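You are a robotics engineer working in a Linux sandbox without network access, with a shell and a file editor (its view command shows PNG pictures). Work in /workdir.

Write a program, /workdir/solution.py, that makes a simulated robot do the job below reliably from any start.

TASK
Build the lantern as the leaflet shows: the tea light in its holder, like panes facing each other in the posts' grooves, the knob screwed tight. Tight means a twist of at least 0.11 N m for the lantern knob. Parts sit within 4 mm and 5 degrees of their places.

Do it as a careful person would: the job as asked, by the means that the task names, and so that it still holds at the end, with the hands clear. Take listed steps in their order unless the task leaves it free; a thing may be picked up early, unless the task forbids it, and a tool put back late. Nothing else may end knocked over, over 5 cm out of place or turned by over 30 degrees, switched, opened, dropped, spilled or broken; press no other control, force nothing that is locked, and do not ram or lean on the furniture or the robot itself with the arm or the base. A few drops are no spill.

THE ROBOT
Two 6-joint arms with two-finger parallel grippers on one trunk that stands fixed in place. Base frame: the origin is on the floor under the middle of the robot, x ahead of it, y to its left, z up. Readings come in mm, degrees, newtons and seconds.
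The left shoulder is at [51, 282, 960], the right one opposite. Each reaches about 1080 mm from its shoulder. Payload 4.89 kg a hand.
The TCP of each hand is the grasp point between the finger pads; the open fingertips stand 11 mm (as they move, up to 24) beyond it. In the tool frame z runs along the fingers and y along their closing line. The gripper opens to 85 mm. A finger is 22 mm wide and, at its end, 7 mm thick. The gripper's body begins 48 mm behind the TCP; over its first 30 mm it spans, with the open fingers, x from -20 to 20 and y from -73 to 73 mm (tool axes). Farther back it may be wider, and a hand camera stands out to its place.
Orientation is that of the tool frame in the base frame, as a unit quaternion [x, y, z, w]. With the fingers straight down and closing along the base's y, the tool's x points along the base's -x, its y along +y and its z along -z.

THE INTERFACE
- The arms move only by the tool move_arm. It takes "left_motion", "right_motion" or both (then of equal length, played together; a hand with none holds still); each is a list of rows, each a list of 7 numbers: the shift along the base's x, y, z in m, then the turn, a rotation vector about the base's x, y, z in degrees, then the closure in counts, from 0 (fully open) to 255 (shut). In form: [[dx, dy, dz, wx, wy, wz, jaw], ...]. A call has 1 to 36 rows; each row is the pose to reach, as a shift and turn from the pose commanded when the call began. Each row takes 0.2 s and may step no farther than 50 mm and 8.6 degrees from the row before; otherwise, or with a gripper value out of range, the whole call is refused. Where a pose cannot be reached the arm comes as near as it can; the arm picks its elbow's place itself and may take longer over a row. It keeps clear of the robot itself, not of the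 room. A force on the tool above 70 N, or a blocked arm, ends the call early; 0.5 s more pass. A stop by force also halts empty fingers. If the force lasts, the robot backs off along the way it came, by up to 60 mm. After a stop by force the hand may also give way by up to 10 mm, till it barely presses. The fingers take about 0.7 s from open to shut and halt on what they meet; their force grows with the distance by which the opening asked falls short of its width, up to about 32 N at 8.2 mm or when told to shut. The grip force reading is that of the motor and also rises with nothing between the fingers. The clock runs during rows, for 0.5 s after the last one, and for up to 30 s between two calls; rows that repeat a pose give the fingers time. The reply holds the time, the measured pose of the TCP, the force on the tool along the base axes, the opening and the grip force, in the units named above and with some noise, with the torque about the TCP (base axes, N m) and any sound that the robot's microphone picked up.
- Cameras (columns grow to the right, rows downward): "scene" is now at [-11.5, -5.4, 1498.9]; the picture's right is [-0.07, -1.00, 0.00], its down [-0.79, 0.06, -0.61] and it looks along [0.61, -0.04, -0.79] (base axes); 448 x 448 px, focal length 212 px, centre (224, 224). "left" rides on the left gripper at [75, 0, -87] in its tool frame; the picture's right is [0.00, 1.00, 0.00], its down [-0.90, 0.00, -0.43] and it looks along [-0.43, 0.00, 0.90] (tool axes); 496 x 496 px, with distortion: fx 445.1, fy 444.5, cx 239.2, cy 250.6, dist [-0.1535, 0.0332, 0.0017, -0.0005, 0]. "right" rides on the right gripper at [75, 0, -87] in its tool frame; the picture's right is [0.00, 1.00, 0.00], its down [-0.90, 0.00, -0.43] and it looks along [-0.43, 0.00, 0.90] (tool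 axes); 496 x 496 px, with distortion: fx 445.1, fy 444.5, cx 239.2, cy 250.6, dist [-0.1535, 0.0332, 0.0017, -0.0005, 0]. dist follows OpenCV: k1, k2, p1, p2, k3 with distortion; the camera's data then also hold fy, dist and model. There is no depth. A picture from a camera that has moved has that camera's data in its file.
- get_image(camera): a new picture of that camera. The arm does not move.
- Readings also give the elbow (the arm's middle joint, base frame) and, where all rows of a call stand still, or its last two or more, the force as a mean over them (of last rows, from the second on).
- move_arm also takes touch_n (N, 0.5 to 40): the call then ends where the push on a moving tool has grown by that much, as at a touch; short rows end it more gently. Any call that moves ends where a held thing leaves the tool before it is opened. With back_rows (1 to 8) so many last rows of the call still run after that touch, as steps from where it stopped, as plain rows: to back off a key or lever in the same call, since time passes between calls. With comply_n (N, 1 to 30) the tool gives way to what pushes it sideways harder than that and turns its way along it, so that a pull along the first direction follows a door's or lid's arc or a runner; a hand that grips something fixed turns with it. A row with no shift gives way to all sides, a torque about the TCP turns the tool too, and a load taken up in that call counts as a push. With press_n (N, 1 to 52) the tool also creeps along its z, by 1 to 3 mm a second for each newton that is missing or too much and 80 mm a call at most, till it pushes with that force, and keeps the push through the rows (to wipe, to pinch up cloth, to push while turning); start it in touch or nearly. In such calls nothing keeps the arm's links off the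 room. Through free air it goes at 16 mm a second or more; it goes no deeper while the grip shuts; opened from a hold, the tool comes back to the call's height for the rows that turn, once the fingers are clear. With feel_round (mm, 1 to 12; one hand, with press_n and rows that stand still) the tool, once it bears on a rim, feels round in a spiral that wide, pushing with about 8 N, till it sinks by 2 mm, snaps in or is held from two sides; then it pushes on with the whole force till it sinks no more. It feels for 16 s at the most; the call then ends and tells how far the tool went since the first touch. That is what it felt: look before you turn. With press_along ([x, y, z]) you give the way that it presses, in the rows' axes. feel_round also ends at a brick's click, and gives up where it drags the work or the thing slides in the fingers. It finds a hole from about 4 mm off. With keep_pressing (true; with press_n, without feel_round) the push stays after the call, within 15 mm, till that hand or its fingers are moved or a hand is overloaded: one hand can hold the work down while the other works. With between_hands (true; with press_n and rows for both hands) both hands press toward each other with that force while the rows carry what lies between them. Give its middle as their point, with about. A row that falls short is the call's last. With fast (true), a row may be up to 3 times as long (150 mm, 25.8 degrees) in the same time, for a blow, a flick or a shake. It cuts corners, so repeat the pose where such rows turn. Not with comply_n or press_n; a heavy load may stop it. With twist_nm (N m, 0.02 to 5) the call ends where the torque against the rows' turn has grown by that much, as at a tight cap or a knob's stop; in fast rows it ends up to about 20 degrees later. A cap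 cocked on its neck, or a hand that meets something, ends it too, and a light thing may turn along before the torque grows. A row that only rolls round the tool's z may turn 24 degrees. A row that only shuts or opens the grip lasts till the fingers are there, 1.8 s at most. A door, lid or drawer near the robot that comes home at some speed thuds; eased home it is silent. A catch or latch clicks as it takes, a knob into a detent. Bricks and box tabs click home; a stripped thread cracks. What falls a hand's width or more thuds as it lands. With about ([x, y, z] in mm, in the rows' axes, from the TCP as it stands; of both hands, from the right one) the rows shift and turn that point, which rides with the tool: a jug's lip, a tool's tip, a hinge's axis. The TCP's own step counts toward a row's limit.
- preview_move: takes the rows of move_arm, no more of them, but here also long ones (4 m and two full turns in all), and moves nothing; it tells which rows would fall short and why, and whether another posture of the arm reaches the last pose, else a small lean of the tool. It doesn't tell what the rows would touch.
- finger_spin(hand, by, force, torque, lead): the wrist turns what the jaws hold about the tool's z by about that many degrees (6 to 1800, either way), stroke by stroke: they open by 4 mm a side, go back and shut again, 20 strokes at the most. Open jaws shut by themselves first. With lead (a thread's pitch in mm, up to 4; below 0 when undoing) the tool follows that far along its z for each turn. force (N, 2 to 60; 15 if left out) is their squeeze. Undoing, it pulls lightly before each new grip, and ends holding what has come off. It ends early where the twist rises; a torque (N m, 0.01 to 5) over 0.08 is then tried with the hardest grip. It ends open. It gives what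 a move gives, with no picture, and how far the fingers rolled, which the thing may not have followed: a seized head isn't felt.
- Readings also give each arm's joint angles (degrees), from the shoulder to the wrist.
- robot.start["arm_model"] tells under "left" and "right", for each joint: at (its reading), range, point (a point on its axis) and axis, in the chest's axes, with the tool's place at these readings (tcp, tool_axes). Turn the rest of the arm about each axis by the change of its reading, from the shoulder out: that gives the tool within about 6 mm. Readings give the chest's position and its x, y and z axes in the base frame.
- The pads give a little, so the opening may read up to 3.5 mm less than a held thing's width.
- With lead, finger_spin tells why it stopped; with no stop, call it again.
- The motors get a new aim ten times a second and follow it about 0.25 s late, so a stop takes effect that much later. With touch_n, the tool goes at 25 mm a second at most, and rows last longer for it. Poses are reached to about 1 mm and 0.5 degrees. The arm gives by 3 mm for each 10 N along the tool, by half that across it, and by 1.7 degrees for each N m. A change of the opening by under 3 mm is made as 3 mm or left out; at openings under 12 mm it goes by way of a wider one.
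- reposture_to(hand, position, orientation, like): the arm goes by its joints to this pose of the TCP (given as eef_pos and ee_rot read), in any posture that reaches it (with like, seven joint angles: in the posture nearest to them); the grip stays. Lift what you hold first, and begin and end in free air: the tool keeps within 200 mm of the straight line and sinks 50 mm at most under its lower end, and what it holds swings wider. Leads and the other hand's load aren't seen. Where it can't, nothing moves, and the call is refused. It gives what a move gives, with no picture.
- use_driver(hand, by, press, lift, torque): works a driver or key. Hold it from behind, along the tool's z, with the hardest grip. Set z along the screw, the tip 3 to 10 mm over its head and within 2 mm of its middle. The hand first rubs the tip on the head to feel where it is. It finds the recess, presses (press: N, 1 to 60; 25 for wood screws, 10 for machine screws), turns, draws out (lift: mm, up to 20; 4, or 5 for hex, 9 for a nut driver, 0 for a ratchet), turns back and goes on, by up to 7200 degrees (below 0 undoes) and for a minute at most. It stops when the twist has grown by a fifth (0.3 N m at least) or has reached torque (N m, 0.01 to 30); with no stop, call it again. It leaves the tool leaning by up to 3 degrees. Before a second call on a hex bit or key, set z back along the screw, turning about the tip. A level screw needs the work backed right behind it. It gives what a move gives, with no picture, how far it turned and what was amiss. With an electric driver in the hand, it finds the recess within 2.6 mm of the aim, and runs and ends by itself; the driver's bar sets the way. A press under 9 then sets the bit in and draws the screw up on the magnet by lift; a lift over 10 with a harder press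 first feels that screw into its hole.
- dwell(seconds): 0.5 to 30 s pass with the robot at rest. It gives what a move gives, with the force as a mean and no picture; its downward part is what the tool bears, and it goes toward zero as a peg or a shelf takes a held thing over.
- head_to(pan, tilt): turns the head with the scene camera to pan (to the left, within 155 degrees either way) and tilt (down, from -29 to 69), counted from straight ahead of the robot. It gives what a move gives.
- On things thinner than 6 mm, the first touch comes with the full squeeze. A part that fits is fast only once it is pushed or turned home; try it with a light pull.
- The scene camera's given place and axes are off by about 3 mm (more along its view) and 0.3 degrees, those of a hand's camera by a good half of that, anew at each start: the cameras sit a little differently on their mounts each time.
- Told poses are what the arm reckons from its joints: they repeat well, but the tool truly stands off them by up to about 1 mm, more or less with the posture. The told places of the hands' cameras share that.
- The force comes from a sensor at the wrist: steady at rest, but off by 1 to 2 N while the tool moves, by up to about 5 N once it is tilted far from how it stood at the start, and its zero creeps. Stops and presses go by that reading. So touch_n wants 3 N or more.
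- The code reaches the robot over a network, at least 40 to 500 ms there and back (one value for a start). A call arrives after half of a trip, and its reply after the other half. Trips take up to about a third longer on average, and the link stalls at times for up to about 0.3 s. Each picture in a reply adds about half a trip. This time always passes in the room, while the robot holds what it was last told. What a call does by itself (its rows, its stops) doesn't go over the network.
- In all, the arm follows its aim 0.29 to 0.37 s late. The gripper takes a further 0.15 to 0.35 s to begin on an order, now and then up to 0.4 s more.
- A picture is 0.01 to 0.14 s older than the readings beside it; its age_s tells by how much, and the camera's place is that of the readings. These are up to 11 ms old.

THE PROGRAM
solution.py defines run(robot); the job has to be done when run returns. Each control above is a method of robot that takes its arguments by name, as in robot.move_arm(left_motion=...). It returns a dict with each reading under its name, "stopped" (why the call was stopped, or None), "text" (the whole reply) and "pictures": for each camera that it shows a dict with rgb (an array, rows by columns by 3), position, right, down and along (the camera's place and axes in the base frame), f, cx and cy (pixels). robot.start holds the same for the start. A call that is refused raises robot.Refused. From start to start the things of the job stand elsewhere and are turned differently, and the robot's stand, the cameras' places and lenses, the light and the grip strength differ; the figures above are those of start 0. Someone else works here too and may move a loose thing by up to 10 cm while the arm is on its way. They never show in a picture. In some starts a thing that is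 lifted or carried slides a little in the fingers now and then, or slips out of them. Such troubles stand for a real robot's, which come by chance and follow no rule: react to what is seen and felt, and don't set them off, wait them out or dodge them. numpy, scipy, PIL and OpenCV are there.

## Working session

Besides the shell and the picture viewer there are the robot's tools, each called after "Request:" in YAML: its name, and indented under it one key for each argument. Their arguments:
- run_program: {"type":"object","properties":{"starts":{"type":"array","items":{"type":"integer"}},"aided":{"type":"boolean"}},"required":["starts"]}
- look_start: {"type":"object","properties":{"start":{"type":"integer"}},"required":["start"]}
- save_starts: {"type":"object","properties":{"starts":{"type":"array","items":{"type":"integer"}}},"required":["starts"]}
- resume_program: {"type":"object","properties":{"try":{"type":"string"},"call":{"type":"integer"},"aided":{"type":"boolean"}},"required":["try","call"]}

Start 0 reads:
clock: 0.0
left_eef_pos: [580.7, 251.8, 1092.9]
left_ee_rot: [0.001, 1.0, 0.0, 0.002]
left_ft_force: [0.0, 0.0, 0.0]
left_ft_torque: [0.0, 0.0, 0.0]
left_finger_gap: 85.2
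left_gripper_force: 0.2
left_joint angles: [3.7, 5.5, 0.0, 91.6, 97.2, 90.0, 3.7]
left_elbow: [99.9, 410.0, 1383.1]
right_eef_pos: [525.5, -194.9, 1055.5]
right_ee_rot: [0.001, 1.0, 0.0, 0.0]
right_ft_force: [0.0, 0.0, 0.0]
right_ft_torque: [0.0, 0.0, 0.0]
right_finger_gap: 85.2
right_gripper_force: 0.1
right_joint angles: [10.8, 2.3, 0.0, 100.5, 102.9, 90.0, 10.8]
right_elbow: [76.1, -410.0, 1385.1]
chest position: [0.1, -0.0, 960.1]
chest axes: [[1.0, -0.0002, 0.0], [0.0002, 1.0, 0.0], [0.0, 0.0, 1.0]]
head pan, tilt: [-4.1, 52.5]
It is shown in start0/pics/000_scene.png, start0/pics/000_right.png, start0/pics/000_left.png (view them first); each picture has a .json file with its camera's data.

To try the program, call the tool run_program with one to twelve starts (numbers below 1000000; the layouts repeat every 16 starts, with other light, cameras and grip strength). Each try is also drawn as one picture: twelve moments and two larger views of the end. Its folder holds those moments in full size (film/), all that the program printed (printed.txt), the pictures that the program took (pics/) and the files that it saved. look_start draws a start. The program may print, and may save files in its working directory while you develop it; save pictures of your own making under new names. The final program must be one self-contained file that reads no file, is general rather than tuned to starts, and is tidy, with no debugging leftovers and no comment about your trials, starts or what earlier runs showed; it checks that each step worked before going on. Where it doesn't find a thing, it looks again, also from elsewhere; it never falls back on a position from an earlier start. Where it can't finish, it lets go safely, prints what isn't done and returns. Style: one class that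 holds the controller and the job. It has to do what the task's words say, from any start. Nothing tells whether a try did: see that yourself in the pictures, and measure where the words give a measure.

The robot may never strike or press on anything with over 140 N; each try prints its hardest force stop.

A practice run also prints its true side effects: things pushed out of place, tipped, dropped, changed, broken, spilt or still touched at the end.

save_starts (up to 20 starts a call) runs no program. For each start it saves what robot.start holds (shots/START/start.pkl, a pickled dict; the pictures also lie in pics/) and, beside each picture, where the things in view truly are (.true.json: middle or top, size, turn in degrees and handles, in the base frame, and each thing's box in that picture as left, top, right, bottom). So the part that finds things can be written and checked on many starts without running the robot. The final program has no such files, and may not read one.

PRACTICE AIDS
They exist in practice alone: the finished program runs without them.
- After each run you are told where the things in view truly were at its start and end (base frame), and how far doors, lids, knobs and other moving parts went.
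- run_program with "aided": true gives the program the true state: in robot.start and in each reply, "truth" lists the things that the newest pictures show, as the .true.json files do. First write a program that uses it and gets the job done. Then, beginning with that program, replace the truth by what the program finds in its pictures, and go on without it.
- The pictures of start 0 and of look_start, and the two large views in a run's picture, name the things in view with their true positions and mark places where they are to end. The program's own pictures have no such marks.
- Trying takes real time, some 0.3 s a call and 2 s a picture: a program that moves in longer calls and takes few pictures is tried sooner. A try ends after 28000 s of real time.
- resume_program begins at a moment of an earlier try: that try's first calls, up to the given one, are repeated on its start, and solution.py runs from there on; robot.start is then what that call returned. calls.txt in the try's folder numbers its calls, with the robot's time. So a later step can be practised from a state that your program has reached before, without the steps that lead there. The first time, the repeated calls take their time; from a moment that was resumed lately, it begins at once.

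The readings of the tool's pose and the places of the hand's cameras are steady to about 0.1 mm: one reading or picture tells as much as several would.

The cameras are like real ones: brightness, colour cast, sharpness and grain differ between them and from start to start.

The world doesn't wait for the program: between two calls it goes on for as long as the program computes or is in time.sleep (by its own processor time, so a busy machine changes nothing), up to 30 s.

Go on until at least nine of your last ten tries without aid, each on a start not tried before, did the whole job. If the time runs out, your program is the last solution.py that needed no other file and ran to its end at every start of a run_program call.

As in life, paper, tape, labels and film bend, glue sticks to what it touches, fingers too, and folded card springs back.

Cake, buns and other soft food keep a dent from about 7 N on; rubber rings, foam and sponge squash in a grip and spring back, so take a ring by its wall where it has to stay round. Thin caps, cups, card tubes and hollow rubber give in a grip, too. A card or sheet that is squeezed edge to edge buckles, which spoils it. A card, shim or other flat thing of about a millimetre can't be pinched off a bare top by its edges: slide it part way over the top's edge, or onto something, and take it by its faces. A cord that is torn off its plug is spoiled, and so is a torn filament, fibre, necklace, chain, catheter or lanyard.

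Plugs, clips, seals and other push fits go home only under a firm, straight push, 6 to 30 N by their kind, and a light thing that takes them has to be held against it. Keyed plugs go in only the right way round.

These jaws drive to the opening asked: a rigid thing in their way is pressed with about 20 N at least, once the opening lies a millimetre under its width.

```bash
cd /workdir; ls -laR . | head -50; cat start0/pics/*.json; nproc; free -g; python3 -c "import cv2, scipy, numpy; print(cv2.__version__, scipy.__version__, numpy.__version__)"; python3 --version
```

```text
.:
total 16
drwxr-xr-x  4 agent agent 4096 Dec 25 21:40 .
drwxr-xr-x 22 root  root  4096 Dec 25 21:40 ..
drwxr-xr-x  2 agent agent 4096 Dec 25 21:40 pics
drwxr-xr-x  3 agent agent 4096 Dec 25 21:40 start0

./pics:
total 8
drwxr-xr-x 2 agent agent 4096 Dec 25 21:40 .
drwxr-xr-x 4 agent agent 4096 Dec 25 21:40 ..

./start0:
total 12
drwxr-xr-x 3 agent agent 4096 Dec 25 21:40 .
drwxr-xr-x 4 agent agent 4096 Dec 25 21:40 ..
drwxr-xr-x 2 agent agent 4096 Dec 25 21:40 pics

./start0/pics:
total 964
drwxr-xr-x 2 agent agent   4096 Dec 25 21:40 .
drwxr-xr-x 3 agent agent   4096 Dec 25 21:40 ..
-rw-r--r-- 1 agent agent    273 Jan  1  1970 000_left.json
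-rw-r--r-- 1 agent agent 287655 Jan  1  1970 000_left.png
-rw-r--r-- 1 agent agent    272 Jan  1  1970 000_right.json
-rw-r--r-- 1 agent agent 321856 Jan  1  1970 000_right.png
-rw-r--r-- 1 agent agent    195 Jan  1  1970 000_scene.json
-rw-r--r-- 1 agent agent 350555 Jan  1  1970 000_scene.png
{"position": [505.0, 251.2, 1180.8], "right": [0.0004, 1.0, 0.0001], "down": [0.9018, -0.0003, 0.4322], "along": [0.4322, -0.0002, -0.9018], "f": 445.1, "cx": 239.2, "cy": 250.6, "fy": 444.5, "dist": [-0.1535, 0.0332, 0.0017, -0.0005, 0], "model": "radial", "age_s": 0.038}{"position": [450.7, -195.2, 1142.8], "right": [0.0003, 1.0, 0.001], "down": [0.9028, -0.0006, 0.4301], "along": [0.4302, 0.0008, -0.9028], "f": 445.1, "cx": 239.2, "cy": 250.6, "fy": 444.5, "dist": [-0.1535, 0.0332, 0.0017, -0.0005, 0], "model": "radial", "age_s": 0.023}{"position": [-11.5, -5.4, 1498.9], "right": [-0.0724, -0.9974, 0.0], "down": [-0.791, 0.0574, -0.6091], "along": [0.6075, -0.0441, -0.7931], "f": 211.7, "cx": 224.0, "cy": 224.0, "age_s": 0.054}2
               total        used        free      shared  buff/cache   available
Mem:               3           0           3           0           0           3
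Swap:              0           0           0
4.12.0 1.16.1 2.3.5
Python 3.13.15
```

View /workdir/start0/pics/000_scene.png

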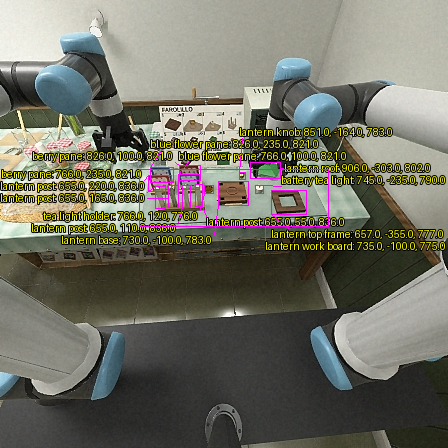

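View /workdir/start0/pics/000_right.png

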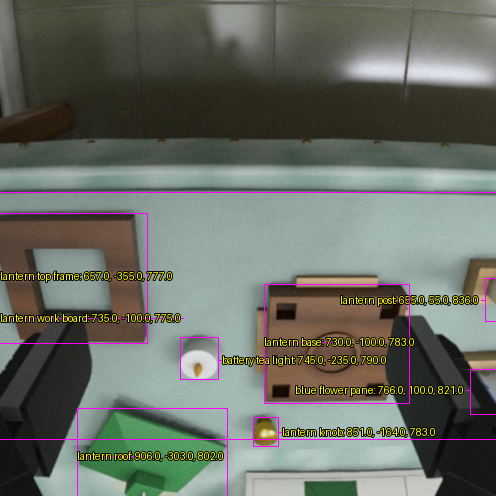

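View /workdir/start0/pics/000_left.png

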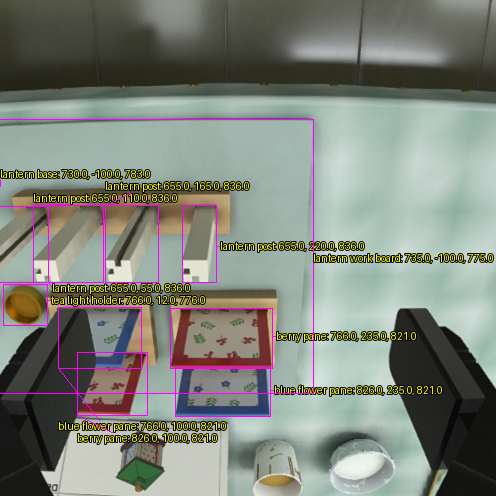

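Request:
save_starts:
  starts: [0,1,2,3,4,5,6,7,8,9,10,11,12,13,14,15]

```text
shots/0: start.pkl, pics/000_scene.true.json, pics/000_right.true.json, pics/000_left.true.json
shots/1: start.pkl, pics/000_scene.true.json, pics/000_right.true.json, pics/000_left.true.json
shots/2: start.pkl, pics/000_scene.true.json, pics/000_right.true.json, pics/000_left.true.json
shots/3: start.pkl, pics/000_scene.true.json, pics/000_right.true.json, pics/000_left.true.json
shots/4: start.pkl, pics/000_scene.true.json, pics/000_right.true.json, pics/000_left.true.json
shots/5: start.pkl, pics/000_scene.true.json, pics/000_right.true.json, pics/000_left.true.json
shots/6: start.pkl, pics/000_scene.true.json, pics/000_right.true.json, pics/000_left.true.json
shots/7: start.pkl, pics/000_scene.true.json, pics/000_right.true.json, pics/000_left.true.json
shots/8: start.pkl, pics/000_scene.true.json, pics/000_right.true.json, pics/000_left.true.json
shots/9: start.pkl, pics/000_scene.true.json, pics/000_right.true.json, pics/000_left.true.json
shots/10: start.pkl, pics/000_scene.true.json, pics/000_right.true.json, pics/000_left.true.json
shots/11: start.pkl, pics/000_scene.true.json, pics/000_right.true.json, pics/000_left.true.json
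shots/12: start.pkl, pics/000_scene.true.json, pics/000_right.true.json, pics/000_left.true.json
shots/13: start.pkl, pics/000_scene.true.json, pics/000_right.true.json, pics/000_left.true.json
shots/14: start.pkl, pics/000_scene.true.json, pics/000_right.true.json, pics/000_left.true.json
shots/15: start.pkl, pics/000_scene.true.json, pics/000_right.true.json, pics/000_left.true.json
```

```bash
cd /workdir; ls -R shots/0; cat shots/0/pics/000_scene.true.json; echo; python3 -c "
import pickle
d=pickle.load(open('shots/0/start.pkl','rb'))
for k,v in d.items():
    if k!='pictures': print(k,':',v)
for k,v in d['pictures'].items():
    print(k,{a:(b if a!='rgb' else b.shape) for a,b in v.items()})
"
```

```text
shots/0:
pics
start.pkl

shots/0/pics:
000_left.json
000_left.png
000_left.true.json
000_right.json
000_right.png
000_right.true.json
000_scene.json
000_scene.png
000_scene.true.json
{"time_s": 0.0, "things": [{"name": "tea light holder", "centre": [766.0, 12.0, 776.0], "size": [44.0, 44.0, 15.0], "yaw": -65.0, "tilt": 0, "foot_top_z": [769.0, 784.0], "box": [204, 185, 213, 193]}, {"name": "battery tea light", "centre": [745.0, -235.0, 790.0], "size": [38.0, 38.0, 42.0], "yaw": -90.0, "tilt": 0, "foot_top_z": [769.0, 811.0], "box": [255, 185, 263, 193]}, {"name": "lantern post", "centre": [655.0, 55.0, 836.0], "size": [18.0, 18.0, 135.0], "yaw": 0.0, "tilt": 0, "foot_top_z": [769.0, 904.0], "box": [195, 184, 202, 206]}, {"name": "lantern post", "centre": [655.0, 110.0, 836.0], "size": [18.0, 18.0, 135.0], "yaw": -90.0, "tilt": 0, "foot_top_z": [769.0, 904.0], "box": [182, 185, 190, 207]}, {"name": "lantern post", "centre": [655.0, 165.0, 836.0], "size": [18.0, 18.0, 135.0], "yaw": 180.0, "tilt": 0, "foot_top_z": [769.0, 904.0], "box": [168, 185, 178, 207]}, {"name":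 "lantern post", "centre": [655.0, 220.0, 836.0], "size": [18.0, 18.0, 135.0], "yaw": -90.0, "tilt": 0, "foot_top_z": [769.0, 904.0], "box": [155, 186, 165, 208]}, {"name": "berry pane", "centre": [766.0, 235.0, 821.0], "size": [90.0, 3.0, 105.0], "yaw": -90.0, "tilt": 1, "foot_top_z": [769.0, 874.0], "box": [148, 175, 171, 191]}, {"name": "blue flower pane", "centre": [766.0, 100.0, 821.0], "size": [90.0, 3.0, 105.0], "yaw": -90.0, "tilt": 1, "foot_top_z": [769.0, 874.0], "box": [178, 174, 199, 189]}, {"name": "berry pane", "centre": [826.0, 100.0, 821.0], "size": [90.0, 3.0, 105.0], "yaw": -90.0, "tilt": 1, "foot_top_z": [769.0, 874.0], "box": [179, 165, 200, 180]}, {"name": "blue flower pane", "centre": [826.0, 235.0, 821.0], "size": [90.0, 3.0, 105.0], "yaw": -90.0, "tilt": 1, "foot_top_z": [769.0, 874.0], "box": [150, 167, 173, 182]}, {"name": "lantern top frame", "centre": [657.0, -355.0, 777.0], "size": [132.0, 132.0, 17.0], "yaw": -90.0, "tilt": 0, "foot_top_z": [769.0, 786.0], "box": [271, 190, 306, 214]}, {"name": "lantern roof", "centre": [906.0, -303.0, 802.0], "size": [140.0, 140.0, 68.0], "yaw": -30.0, "tilt": 10, "foot_top_z": [752.0, 853.0], "box": [250, 162, 280, 178]}, {"name": "lantern knob", "centre": [851.0, -164.0, 783.0], "size": [28.0, 28.0, 28.0], "yaw": -115.0, "tilt": 0, "foot_top_z": [769.0, 797.0], "box": [239, 172, 245, 179]}, {"name": "lantern base", "centre": [730.0, -100.0, 783.0], "size": [132.0, 132.0, 28.0], "yaw": -90.0, "tilt": 0, "foot_top_z": [769.0, 797.0], "box": [218, 181, 248, 205]}, {"name": "lantern work board", "centre": [735.0, -100.0, 775.0], "size": [840.0, 330.0, 31.0], "yaw": -90.0, "tilt": 0, "foot_top_z": [760.0, 791.0], "box": [139, 169, 328, 226]}]}
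stopped : None
text : clock: 0.0
left_eef_pos: [580.7, 251.8, 1092.9]
left_ee_rot: [0.001, 1.0, 0.0, 0.002]
left_ft_force: [0.0, 0.0, 0.0]
left_ft_torque: [0.0, 0.0, 0.0]
left_finger_gap: 85.2
left_gripper_force: 0.2
left_joint angles: [3.7, 5.5, 0.0, 91.6, 97.2, 90.0, 3.7]
left_elbow: [99.9, 410.0, 1383.1]
right_eef_pos: [525.5, -194.9, 1055.5]
right_ee_rot: [0.001, 1.0, 0.0, 0.0]
right_ft_force: [0.0, 0.0, 0.0]
right_ft_torque: [0.0, 0.0, 0.0]
right_finger_gap: 85.2
right_gripper_force: 0.1
right_joint angles: [10.8, 2.3, 0.0, 100.5, 102.9, 90.0, 10.8]
right_elbow: [76.1, -410.0, 1385.1]
chest position: [0.1, -0.0, 960.1]
chest axes: [[1.0, -0.0002, 0.0], [0.0002, 1.0, 0.0], [0.0, 0.0, 1.0]]
head pan, tilt: [-4.1, 52.5]
clock : 0.0
left_eef_pos : [580.7, 251.8, 1092.9]
left_ee_rot : [0.001, 1.0, 0.0, 0.002]
left_ft_force : [0.0, 0.0, 0.0]
left_ft_torque : [0.0, 0.0, 0.0]
left_finger_gap : 85.2
left_gripper_force : 0.2
left_joint angles : [3.7, 5.5, 0.0, 91.6, 97.2, 90.0, 3.7]
left_elbow : [99.9, 410.0, 1383.1]
right_eef_pos : [525.5, -194.9, 1055.5]
right_ee_rot : [0.001, 1.0, 0.0, 0.0]
right_ft_force : [0.0, 0.0, 0.0]
right_ft_torque : [0.0, 0.0, 0.0]
right_finger_gap : 85.2
right_gripper_force : 0.1
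right_joint angles : [10.8, 2.3, 0.0, 100.5, 102.9, 90.0, 10.8]
right_elbow : [76.1, -410.0, 1385.1]
chest position : [0.1, -0.0, 960.1]
chest axes : [[1.0, -0.0002, 0.0], [0.0002, 1.0, 0.0], [0.0, 0.0, 1.0]]
head pan, tilt : [-4.1, 52.5]
arm_model : {'left': {'at': [3.72, 5.51, 0.0, 91.56, 97.22, 89.98, 3.66], 'range': [[-170.0, 170.0], [-95.0, 112.0], [0.0, 0.0], [2.0, 164.0], [-66.0, 273.0], [-170.0, 170.0], [-175.0, 175.0]], 'point': [[60.0, 420.0, 0.0], [51.1, 282.3, 0.0], [51.1, 282.3, 0.0], [100.2, 410.4, 423.0], [488.4, 385.2, 374.8], [480.2, 258.4, 374.8], [580.3, 251.9, 275.1]], 'axis': [[0.0, 0.0, -1.0], [0.0648, 0.9979, 0.0], [0.0, 0.0, 0.0], [0.0648, 0.9979, 0.0], [-0.0648, -0.9979, 0.0], [0.9979, -0.0648, 0.0026], [-0.0026, 0.0005, 1.0]], 'slides': [False, False, False, False, False, False, False], 'tcp': [580.6, 251.8, 133.0], 'tool_axes': [[-1.0, 0.001, -0.0026], [0.001, 1.0, -0.0005], [0.0026, -0.0005, -1.0]]}, 'right': {'at': [10.8, 2.32, 0.0, 100.52, 102.89, 89.98, 10.84], 'range': [[-170.0, 170.0], [-95.0, 112.0], [0.0, 0.0], [2.0, 164.0], [-66.0, 273.0], [-170.0, 170.0], [-175.0, 175.0]], 'point': [[60.0, -420.0, 0.0], [34.2, -284.4, 0.0], [34.2, -284.4, 0.0], [75.6, -409.9, 424.6], [451.1, -338.3, 337.5], [427.3, -213.6, 337.5], [525.6, -194.8, 237.6]], 'axis': [[0.0, 0.0, 1.0], [-0.1873, 0.9823, 0.0], [0.0, 0.0, 0.0], [-0.1873, 0.9823, 0.0], [0.1873, -0.9823, 0.0], [-0.9823, -0.1873, -0.0008], [0.0007, 0.0005, -1.0]], 'slides': [False, False, False, False, False, False, False], 'tcp': [525.7, -194.7, 95.6], 'tool_axes': [[-1.0, 0.0007, -0.0007], [0.0007, 1.0, 0.0005], [0.0007, 0.0005, -1.0]]}}
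scene {'position': array([ -11.5,   -5.4, 1498.9]), 'right': array([-0.0724, -0.9974,  0.    ]), 'down': array([-0.791 ,  0.0574, -0.6091]), 'along': array([ 0.6075, -0.0441, -0.7931]), 'f': 211.7, 'cx': 224.0, 'cy': 224.0, 'age_s': 0.054, 'rgb': (448, 448, 3)}
right {'position': array([ 450.7, -195.2, 1142.8]), 'right': array([3.e-04, 1.e+00, 1.e-03]), 'down': array([ 9.028e-01, -6.000e-04,  4.301e-01]), 'along': array([ 4.302e-01,  8.000e-04, -9.028e-01]), 'f': 445.1, 'cx': 239.2, 'cy': 250.6, 'fy': 444.5, 'dist': array([-0.1535,  0.0332,  0.0017, -0.0005,  0.    ]), 'model': 'radial', 'age_s': 0.023, 'rgb': (496, 496, 3)}
left {'position': array([ 505. ,  251.2, 1180.8]), 'right': array([4.e-04, 1.e+00, 1.e-04]), 'down': array([ 9.018e-01, -3.000e-04,  4.322e-01]), 'along': array([ 4.322e-01, -2.000e-04, -9.018e-01]), 'f': 445.1, 'cx': 239.2, 'cy': 250.6, 'fy': 444.5, 'dist': array([-0.1535,  0.0332,  0.0017, -0.0005,  0.    ]), 'model': 'radial', 'age_s': 0.038, 'rgb': (496, 496, 3)}
```

```bash
cd /workdir; mkdir -p tmp; cat > tools.py <<'EOF'
import json, pickle, numpy as np, cv2
def load(s): return pickle.load(open(f'/workdir/shots/{s}/start.pkl','rb'))
def truth(s):
    out=[]
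    for c in ('scene','left','right'):
        for t in json.load(open(f'/workdir/shots/{s}/pics/000_{c}.true.json'))['things']:
            if not any(o['name']==t['name'] and o['centre']==t['centre'] for o in out): out.append(t)
    return out
def save(name,rgb): cv2.imwrite(name,cv2.cvtColor(np.ascontiguousarray(rgb),cv2.COLOR_RGB2BGR))
def up(im,k): return cv2.resize(im,None,fx=k,fy=k,interpolation=cv2.INTER_CUBIC)
def grid(ims,n):
    h=max(i.shape[0] for i in ims); w=max(i.shape[1] for i in ims)
    rows=(len(ims)+n-1)//n
    G=np.zeros((rows*h,n*w,3),np.uint8)
    for k,i in enumerate(ims):
        if i.ndim==2: i=np.dstack([i]*3)
        G[(k//n)*h:(k//n)*h+i.shape[0],(k%n)*w:(k%n)*w+i.shape[1]]=i
    return G
EOF
python3 -c "
from tools import *
for s in range(16):
    d=load(s)
    print('---',s,d['left_eef_pos'],d['right_eef_pos'],d['head pan, tilt'],d['chest position'],d['chest axes'][0])
    if s<6:
      for t in truth(s): print('  ',t['name'],t['centre'],t['size'],t['yaw'],t['tilt'],t['foot_top_z'])
    else:
      print('  ',[(t['name'].split()[-1],[int(v) for v in t['centre']],int(t['yaw'])) for t in truth(s)])
ims=[load(s)['pictures']['scene']['rgb'] for s in range(16)]
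save('tmp/scenes.png',grid(ims,4))
d=load(0)
save('tmp/a.png',up(d['pictures']['scene']['rgb'][90:240,120:340],6))
save('tmp/b.png',grid([up(d['pictures'][c]['rgb'],2) for c in ('right','left')],2))
"
```

```text
--- 0 [580.7, 251.8, 1092.9] [525.5, -194.9, 1055.5] [-4.1, 52.5] [0.1, -0.0, 960.1] [1.0, -0.0002, 0.0]
   tea light holder [766.0, 12.0, 776.0] [44.0, 44.0, 15.0] -65.0 0 [769.0, 784.0]
   battery tea light [745.0, -235.0, 790.0] [38.0, 38.0, 42.0] -90.0 0 [769.0, 811.0]
   lantern post [655.0, 55.0, 836.0] [18.0, 18.0, 135.0] 0.0 0 [769.0, 904.0]
   lantern post [655.0, 110.0, 836.0] [18.0, 18.0, 135.0] -90.0 0 [769.0, 904.0]
   lantern post [655.0, 165.0, 836.0] [18.0, 18.0, 135.0] 180.0 0 [769.0, 904.0]
   lantern post [655.0, 220.0, 836.0] [18.0, 18.0, 135.0] -90.0 0 [769.0, 904.0]
   berry pane [766.0, 235.0, 821.0] [90.0, 3.0, 105.0] -90.0 1 [769.0, 874.0]
   blue flower pane [766.0, 100.0, 821.0] [90.0, 3.0, 105.0] -90.0 1 [769.0, 874.0]
   berry pane [826.0, 100.0, 821.0] [90.0, 3.0, 105.0] -90.0 1 [769.0, 874.0]
   blue flower pane [826.0, 235.0, 821.0] [90.0, 3.0, 105.0] -90.0 1 [769.0, 874.0]
   lantern top frame [657.0, -355.0, 777.0] [132.0, 132.0, 17.0] -90.0 0 [769.0, 786.0]
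   lantern roof [906.0, -303.0, 802.0] [140.0, 140.0, 68.0] -30.0 10 [752.0, 853.0]
   lantern knob [851.0, -164.0, 783.0] [28.0, 28.0, 28.0] -115.0 0 [769.0, 797.0]
   lantern base [730.0, -100.0, 783.0] [132.0, 132.0, 28.0] -90.0 0 [769.0, 797.0]
   lantern work board [735.0, -100.0, 775.0] [840.0, 330.0, 31.0] -90.0 0 [760.0, 791.0]
--- 1 [607.8, 175.5, 1103.8] [581.5, -351.5, 1015.8] [-12.8, 33.9] [0.1, 0.0, 960.1] [1.0, -0.0002, 0.0]
   tea light holder [765.0, -335.0, 776.0] [44.0, 44.0, 15.0] -90.0 0 [769.0, 784.0]
   battery tea light [845.0, -335.0, 790.0] [38.0, 38.0, 42.0] -90.0 0 [769.0, 811.0]
   lantern post [755.0, -45.0, 836.0] [18.0, 18.0, 135.0] 0.0 0 [769.0, 904.0]
   lantern post [755.0, 10.0, 836.0] [18.0, 18.0, 135.0] -90.0 0 [769.0, 904.0]
   lantern post [755.0, 65.0, 836.0] [18.0, 18.0, 135.0] 180.0 0 [769.0, 904.0]
   lantern post [755.0, 120.0, 836.0] [18.0, 18.0, 135.0] -90.0 0 [769.0, 904.0]
   berry pane [866.0, 135.0, 821.0] [90.0, 3.0, 105.0] -90.0 1 [769.0, 874.0]
   blue flower pane [866.0, 0.0, 821.0] [90.0, 3.0, 105.0] -90.0 1 [769.0, 874.0]
   berry pane [926.0, 0.0, 821.0] [90.0, 3.0, 105.0] -90.0 1 [769.0, 874.0]
   blue flower pane [926.0, 135.0, 821.0] [90.0, 3.0, 105.0] -90.0 1 [769.0, 874.0]
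   lantern top frame [757.0, -455.0, 777.0] [132.0, 132.0, 17.0] -90.0 0 [769.0, 786.0]
   lantern roof [925.0, -455.0, 803.0] [140.0, 140.0, 68.0] -90.0 0 [769.0, 837.0]
   lantern knob [975.0, -349.0, 783.0] [28.0, 28.0, 28.0] -122.0 0 [769.0, 797.0]
   lantern base [830.0, -200.0, 783.0] [132.0, 132.0, 28.0] -90.0 0 [769.0, 797.0]
   lantern work board [835.0, -200.0, 775.0] [840.0, 330.0, 31.0] -90.0 0 [760.0, 791.0]
--- 2 [519.6, 209.7, 1059.9] [638.2, -219.7, 1074.9] [-7.1, 42.5] [-0.2, -0.0, 960.1] [1.0, -0.0002, 0.0]
   tea light holder [715.0, -235.0, 776.0] [44.0, 44.0, 15.0] -90.0 0 [769.0, 784.0]
   battery tea light [795.0, -235.0, 790.0] [38.0, 38.0, 42.0] -90.0 0 [769.0, 811.0]
   lantern post [705.0, 55.0, 836.0] [18.0, 18.0, 135.0] 0.0 0 [769.0, 904.0]
   lantern post [705.0, 110.0, 836.0] [18.0, 18.0, 135.0] -90.0 0 [769.0, 904.0]
   lantern post [705.0, 165.0, 836.0] [18.0, 18.0, 135.0] 180.0 0 [769.0, 904.0]
   lantern post [705.0, 220.0, 836.0] [18.0, 18.0, 135.0] -90.0 0 [769.0, 904.0]
   berry pane [816.0, 235.0, 821.0] [90.0, 3.0, 105.0] -90.0 1 [769.0, 874.0]
   blue flower pane [816.0, 100.0, 821.0] [90.0, 3.0, 105.0] -90.0 1 [769.0, 874.0]
   berry pane [876.0, 100.0, 821.0] [90.0, 3.0, 105.0] -90.0 1 [769.0, 874.0]
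   blue flower pane [876.0, 235.0, 821.0] [90.0, 3.0, 105.0] -90.0 1 [769.0, 874.0]
   lantern top frame [707.0, -355.0, 777.0] [132.0, 132.0, 17.0] -90.0 0 [769.0, 786.0]
   lantern roof [875.0, -355.0, 803.0] [140.0, 140.0, 68.0] -90.0 0 [769.0, 837.0]
   lantern knob [924.0, -196.0, 783.0] [28.0, 28.0, 28.0] 143.0 0 [769.0, 797.0]
   lantern base [780.0, -100.0, 783.0] [132.0, 132.0, 28.0] -90.0 0 [769.0, 797.0]
   lantern work board [785.0, -100.0, 775.0] [840.0, 330.0, 31.0] -90.0 0 [760.0, 791.0]
--- 3 [662.9, 294.2, 1019.8] [529.0, -186.8, 1092.6] [-15.5, 47.1] [0.1, -0.1, 960.2] [1.0, 0.0, 0.0]
   tea light holder [715.0, -40.0, 776.0] [44.0, 44.0, 15.0] 136.0 0 [769.0, 784.0]
   battery tea light [745.0, -285.0, 790.0] [38.0, 38.0, 42.0] -90.0 0 [769.0, 811.0]
   lantern post [655.0, 5.0, 836.0] [18.0, 18.0, 135.0] 0.0 0 [769.0, 904.0]
   lantern post [655.0, 60.0, 836.0] [18.0, 18.0, 135.0] -90.0 0 [769.0, 904.0]
   lantern post [655.0, 115.0, 836.0] [18.0, 18.0, 135.0] -180.0 0 [769.0, 904.0]
   lantern post [655.0, 170.0, 836.0] [18.0, 18.0, 135.0] -90.0 0 [769.0, 904.0]
   berry pane [766.0, 185.0, 821.0] [90.0, 3.0, 105.0] -90.0 1 [769.0, 874.0]
   blue flower pane [766.0, 50.0, 821.0] [90.0, 3.0, 105.0] -90.0 1 [769.0, 874.0]
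   berry pane [826.0, 50.0, 821.0] [90.0, 3.0, 105.0] -90.0 1 [769.0, 874.0]
   blue flower pane [826.0, 185.0, 821.0] [90.0, 3.0, 105.0] -90.0 1 [769.0, 874.0]
   lantern top frame [657.0, -405.0, 777.0] [132.0, 132.0, 17.0] -90.0 0 [769.0, 786.0]
   lantern roof [934.0, -409.0, 799.0] [140.0, 140.0, 68.0] 46.0 6 [754.0, 844.0]
   lantern knob [837.0, -128.0, 783.0] [28.0, 28.0, 28.0] -146.0 0 [769.0, 797.0]
   lantern base [730.0, -150.0, 783.0] [132.0, 132.0, 28.0] -90.0 0 [769.0, 797.0]
   34 mm flat brush [778.0, 552.0, 774.0] [222.0, 34.0, 12.0] -155.0 0 [768.0, 780.0]
   lantern work board [735.0, -150.0, 775.0] [840.0, 330.0, 31.0] -90.0 0 [760.0, 791.0]
--- 4 [503.0, 246.4, 1112.0] [552.9, -91.7, 1057.3] [2.8, 51.2] [0.1, -0.0, 960.0] [1.0, -0.0002, 0.0]
   tea light holder [615.0, -135.0, 776.0] [44.0, 44.0, 15.0] -90.0 0 [769.0, 784.0]
   battery tea light [544.0, 86.0, 790.0] [38.0, 38.0, 42.0] -80.0 0 [769.0, 811.0]
   lantern post [605.0, 155.0, 836.0] [18.0, 18.0, 135.0] 0.0 0 [769.0, 904.0]
   lantern post [605.0, 210.0, 836.0] [18.0, 18.0, 135.0] -90.0 0 [769.0, 904.0]
   lantern post [605.0, 265.0, 836.0] [18.0, 18.0, 135.0] 180.0 0 [769.0, 904.0]
   lantern post [605.0, 320.0, 836.0] [18.0, 18.0, 135.0] -90.0 0 [769.0, 904.0]
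   berry pane [716.0, 335.0, 821.0] [90.0, 3.0, 105.0] -90.0 1 [769.0, 874.0]
   blue flower pane [716.0, 200.0, 821.0] [90.0, 3.0, 105.0] -90.0 1 [769.0, 874.0]
   berry pane [776.0, 200.0, 821.0] [90.0, 3.0, 105.0] -90.0 1 [769.0, 874.0]
   blue flower pane [776.0, 335.0, 821.0] [90.0, 3.0, 105.0] -90.0 1 [769.0, 874.0]
   lantern top frame [607.0, -255.0, 777.0] [132.0, 132.0, 17.0] -90.0 0 [769.0, 786.0]
   lantern roof [850.0, -322.0, 803.0] [140.0, 140.0, 68.0] 83.0 0 [769.0, 837.0]
   lantern knob [886.0, -145.0, 774.0] [28.0, 28.0, 28.0] -61.0 0 [760.0, 788.0]
   lantern base [680.0, 0.0, 783.0] [132.0, 132.0, 28.0] -90.0 0 [769.0, 797.0]
   lantern work board [685.0, 0.0, 775.0] [840.0, 330.0, 31.0] -90.0 0 [760.0, 791.0]
--- 5 [540.0, 282.1, 1058.6] [643.7, -204.6, 1084.2] [-6.6, 45.7] [0.1, -0.0, 960.2] [1.0, -0.0002, 0.0]
   tea light holder [615.0, -235.0, 776.0] [44.0, 44.0, 15.0] -90.0 0 [769.0, 784.0]
   battery tea light [565.0, 7.0, 790.0] [38.0, 38.0, 42.0] -55.0 0 [769.0, 811.0]
   lantern post [605.0, 55.0, 836.0] [18.0, 18.0, 135.0] 0.0 0 [769.0, 904.0]
   lantern post [605.0, 110.0, 836.0] [18.0, 18.0, 135.0] -90.0 0 [769.0, 904.0]
   lantern post [605.0, 165.0, 836.0] [18.0, 18.0, 135.0] 180.0 0 [769.0, 904.0]
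   lantern post [605.0, 220.0, 836.0] [18.0, 18.0, 135.0] -90.0 0 [769.0, 904.0]
   berry pane [716.0, 235.0, 821.0] [90.0, 3.0, 105.0] -90.0 1 [769.0, 874.0]
   blue flower pane [716.0, 100.0, 821.0] [90.0, 3.0, 105.0] -90.0 1 [769.0, 874.0]
   berry pane [776.0, 100.0, 821.0] [90.0, 3.0, 105.0] -90.0 1 [769.0, 874.0]
   blue flower pane [776.0, 235.0, 821.0] [90.0, 3.0, 105.0] -90.0 1 [769.0, 874.0]
   lantern top frame [607.0, -355.0, 777.0] [132.0, 132.0, 17.0] -90.0 0 [769.0, 786.0]
   lantern roof [775.0, -355.0, 803.0] [140.0, 140.0, 68.0] -90.0 0 [769.0, 837.0]
   lantern knob [861.0, -236.0, 774.0] [28.0, 28.0, 28.0] 108.0 0 [760.0, 788.0]
   lantern base [680.0, -100.0, 783.0] [132.0, 132.0, 28.0] -90.0 0 [769.0, 797.0]
   lantern work board [685.0, -100.0, 775.0] [840.0, 330.0, 31.0] -90.0 0 [760.0, 791.0]
--- 6 [614.1, 297.3, 1118.0] [530.7, -179.1, 1091.6] [1.7, 29.8] [0.0, -0.1, 960.1] [1.0, 0.0, 0.0]
   [('holder', [715, -235, 776], -90), ('light', [795, -235, 790], -90), ('post', [705, 55, 836], 0), ('post', [705, 110, 836], -90), ('post', [705, 165, 836], -180), ('post', [705, 220, 836], -90), ('pane', [816, 235, 821], -90), ('pane', [816, 100, 821], -90), ('pane', [876, 100, 821], -90), ('pane', [876, 235, 821], -90), ('frame', [707, -355, 777], -90), ('roof', [958, -421, 802], 98), ('knob', [976, -246, 774], -112), ('base', [780, -100, 783], -90), ('board', [785, -100, 775], -90)]
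--- 7 [578.6, 438.4, 1062.8] [541.2, -143.9, 1110.4] [-5.3, 47.7] [-0.2, 0.1, 960.1] [1.0, -0.0002, 0.0]
   [('holder', [655, 53, 776], -83), ('light', [803, 107, 790], 143), ('post', [705, 155, 836], 0), ('post', [705, 210, 836], -90), ('post', [705, 265, 836], 180), ('post', [705, 320, 836], -90), ('pane', [816, 335, 821], -90), ('pane', [816, 200, 821], -90), ('pane', [876, 200, 821], -90), ('pane', [876, 335, 821], -90), ('frame', [707, -255, 777], -90), ('roof', [947, -208, 803], -176), ('knob', [939, 2, 783], -117), ('base', [780, 0, 783], -90)]
--- 8 [690.2, 244.0, 1025.1] [527.0, -191.2, 1050.7] [-12.3, 51.8] [-0.0, 0.0, 959.8] [1.0, -0.0002, 0.0]
   [('holder', [696, -102, 776], 121), ('light', [845, -285, 790], -90), ('post', [755, 5, 836], 0), ('post', [755, 60, 836], -90), ('post', [755, 115, 836], 180), ('post', [755, 170, 836], -90), ('pane', [866, 185, 821], -90), ('pane', [866, 50, 821], -90), ('pane', [926, 50, 821], -90), ('pane', [926, 185, 821], -90), ('frame', [757, -405, 777], -90), ('roof', [990, -401, 803], -78), ('knob', [932, -77, 783], -180), ('base', [830, -150, 783], -90), ('board', [835, -150, 775], -90), ('brush', [878, 552, 774], -155)]
--- 9 [664.3, 411.9, 1080.6] [554.4, -83.5, 1120.7] [-3.2, 40.2] [-0.0, -0.1, 959.9] [1.0, 0.0, 0.0]
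   [('holder', [660, 60, 776], 77), ('light', [695, -185, 790], -90), ('post', [605, 105, 836], 0), ('post', [605, 160, 836], -90), ('post', [605, 215, 836], -180), ('post', [605, 270, 836], -90), ('pane', [716, 285, 821], -90), ('pane', [716, 150, 821], -90), ('pane', [776, 150, 821], -90), ('pane', [776, 285, 821], -90), ('frame', [607, -305, 777], -90), ('roof', [869, -247, 800], -79), ('knob', [799, -43, 783], -141), ('base', [680, -50, 783], -90), ('board', [685, -50, 775], -90), ('brush', [728, 652, 774], -155)]
--- 10 [636.5, 385.3, 1051.9] [520.0, -209.2, 1090.7] [-1.5, 36.0] [0.0, -0.1, 960.1] [1.0, -0.0002, 0.0]
   [('holder', [715, -185, 776], -90), ('light', [639, -5, 790], 156), ('post', [705, 105, 836], 0), ('post', [705, 160, 836], -90), ('post', [705, 215, 836], 180), ('post', [705, 270, 836], -90), ('pane', [816, 285, 821], -90), ('pane', [816, 150, 821], -90), ('pane', [876, 150, 821], -90), ('pane', [876, 285, 821], -90), ('frame', [707, -305, 777], -90), ('roof', [875, -305, 803], -90), ('knob', [910, -134, 783], 149), ('base', [780, -50, 783], -90), ('brush', [828, 652, 774], -155)]
--- 11 [596.9, 273.8, 1093.6] [628.5, -290.7, 1066.2] [-9.9, 50.1] [-0.2, 0.1, 960.0] [1.0, -0.0002, 0.0]
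   [('holder', [665, -235, 776], -90), ('light', [626, -46, 790], -64), ('post', [655, 55, 836], 0), ('post', [655, 110, 836], -90), ('post', [655, 165, 836], 180), ('post', [655, 220, 836], -90), ('pane', [766, 235, 821], -90), ('pane', [766, 100, 821], -90), ('pane', [826, 100, 821], -90), ('pane', [826, 235, 821], -90), ('frame', [657, -355, 777], -90), ('roof', [897, -400, 803], -157), ('base', [730, -100, 783], -90), ('board', [735, -100, 775], -90)]
--- 12 [533.8, 171.7, 1110.4] [512.8, -227.2, 1102.0] [-3.4, 44.3] [-0.0, -0.0, 960.1] [1.0, -0.0002, 0.0]
   [('holder', [665, -235, 776], -90), ('light', [745, -235, 790], -90), ('post', [655, 55, 836], 0), ('post', [655, 110, 836], -90), ('post', [655, 165, 836], 180), ('post', [655, 220, 836], -90), ('pane', [766, 235, 821], -90), ('pane', [766, 100, 821], -90), ('pane', [826, 100, 821], -90), ('pane', [826, 235, 821], -90), ('frame', [657, -355, 777], -90), ('roof', [825, -355, 803], -90), ('knob', [922, -235, 774], -112), ('base', [730, -100, 783], -90), ('board', [735, -100, 775], -90)]
--- 13 [584.5, 402.4, 1051.3] [533.7, -168.8, 1050.9] [4.5, 53.3] [-0.1, -0.1, 960.0] [1.0, -0.0002, 0.0]
   [('holder', [715, -135, 776], -90), ('light', [863, 111, 790], -88), ('post', [705, 155, 836], 0), ('post', [705, 210, 836], -90), ('post', [705, 265, 836], 180), ('post', [705, 320, 836], -90), ('pane', [816, 335, 821], -90), ('pane', [816, 200, 821], -90), ('pane', [876, 200, 821], -90), ('pane', [876, 335, 821], -90), ('frame', [707, -255, 777], -90), ('roof', [961, -244, 802], 75), ('knob', [926, -65, 783], 3), ('base', [780, 0, 783], -90), ('board', [785, 0, 775], -90)]
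--- 14 [603.9, 319.1, 1068.4] [594.1, -162.0, 1066.7] [-10.9, 39.4] [-0.1, 0.0, 960.1] [1.0, -0.0002, 0.0]
   [('holder', [599, -43, 776], -93), ('light', [745, -235, 790], -90), ('post', [655, 55, 836], 0), ('post', [655, 110, 836], -90), ('post', [655, 165, 836], 180), ('post', [655, 220, 836], -90), ('pane', [766, 235, 821], -90), ('pane', [766, 100, 821], -90), ('pane', [826, 100, 821], -90), ('pane', [826, 235, 821], -90), ('frame', [657, -355, 777], -90), ('roof', [965, -340, 794], 50), ('knob', [858, -125, 783], -79), ('base', [730, -100, 783], -90), ('board', [735, -100, 775], -90)]
--- 15 [521.0, 208.5, 1077.9] [539.7, -151.6, 1033.9] [-6.6, 33.0] [0.1, 0.1, 959.9] [1.0, -0.0002, 0.0]
   [('holder', [618, -19, 776], 30), ('light', [745, -235, 790], -90), ('post', [655, 55, 836], 0), ('post', [655, 110, 836], -90), ('post', [655, 165, 836], 180), ('post', [655, 220, 836], -90), ('pane', [766, 235, 821], -90), ('pane', [766, 100, 821], -90), ('pane', [826, 100, 821], -90), ('pane', [826, 235, 821], -90), ('frame', [657, -355, 777], -90), ('roof', [895, -292, 803], -76), ('knob', [879, -125, 783], 75), ('base', [730, -100, 783], -90), ('board', [735, -100, 775], -90)]
```

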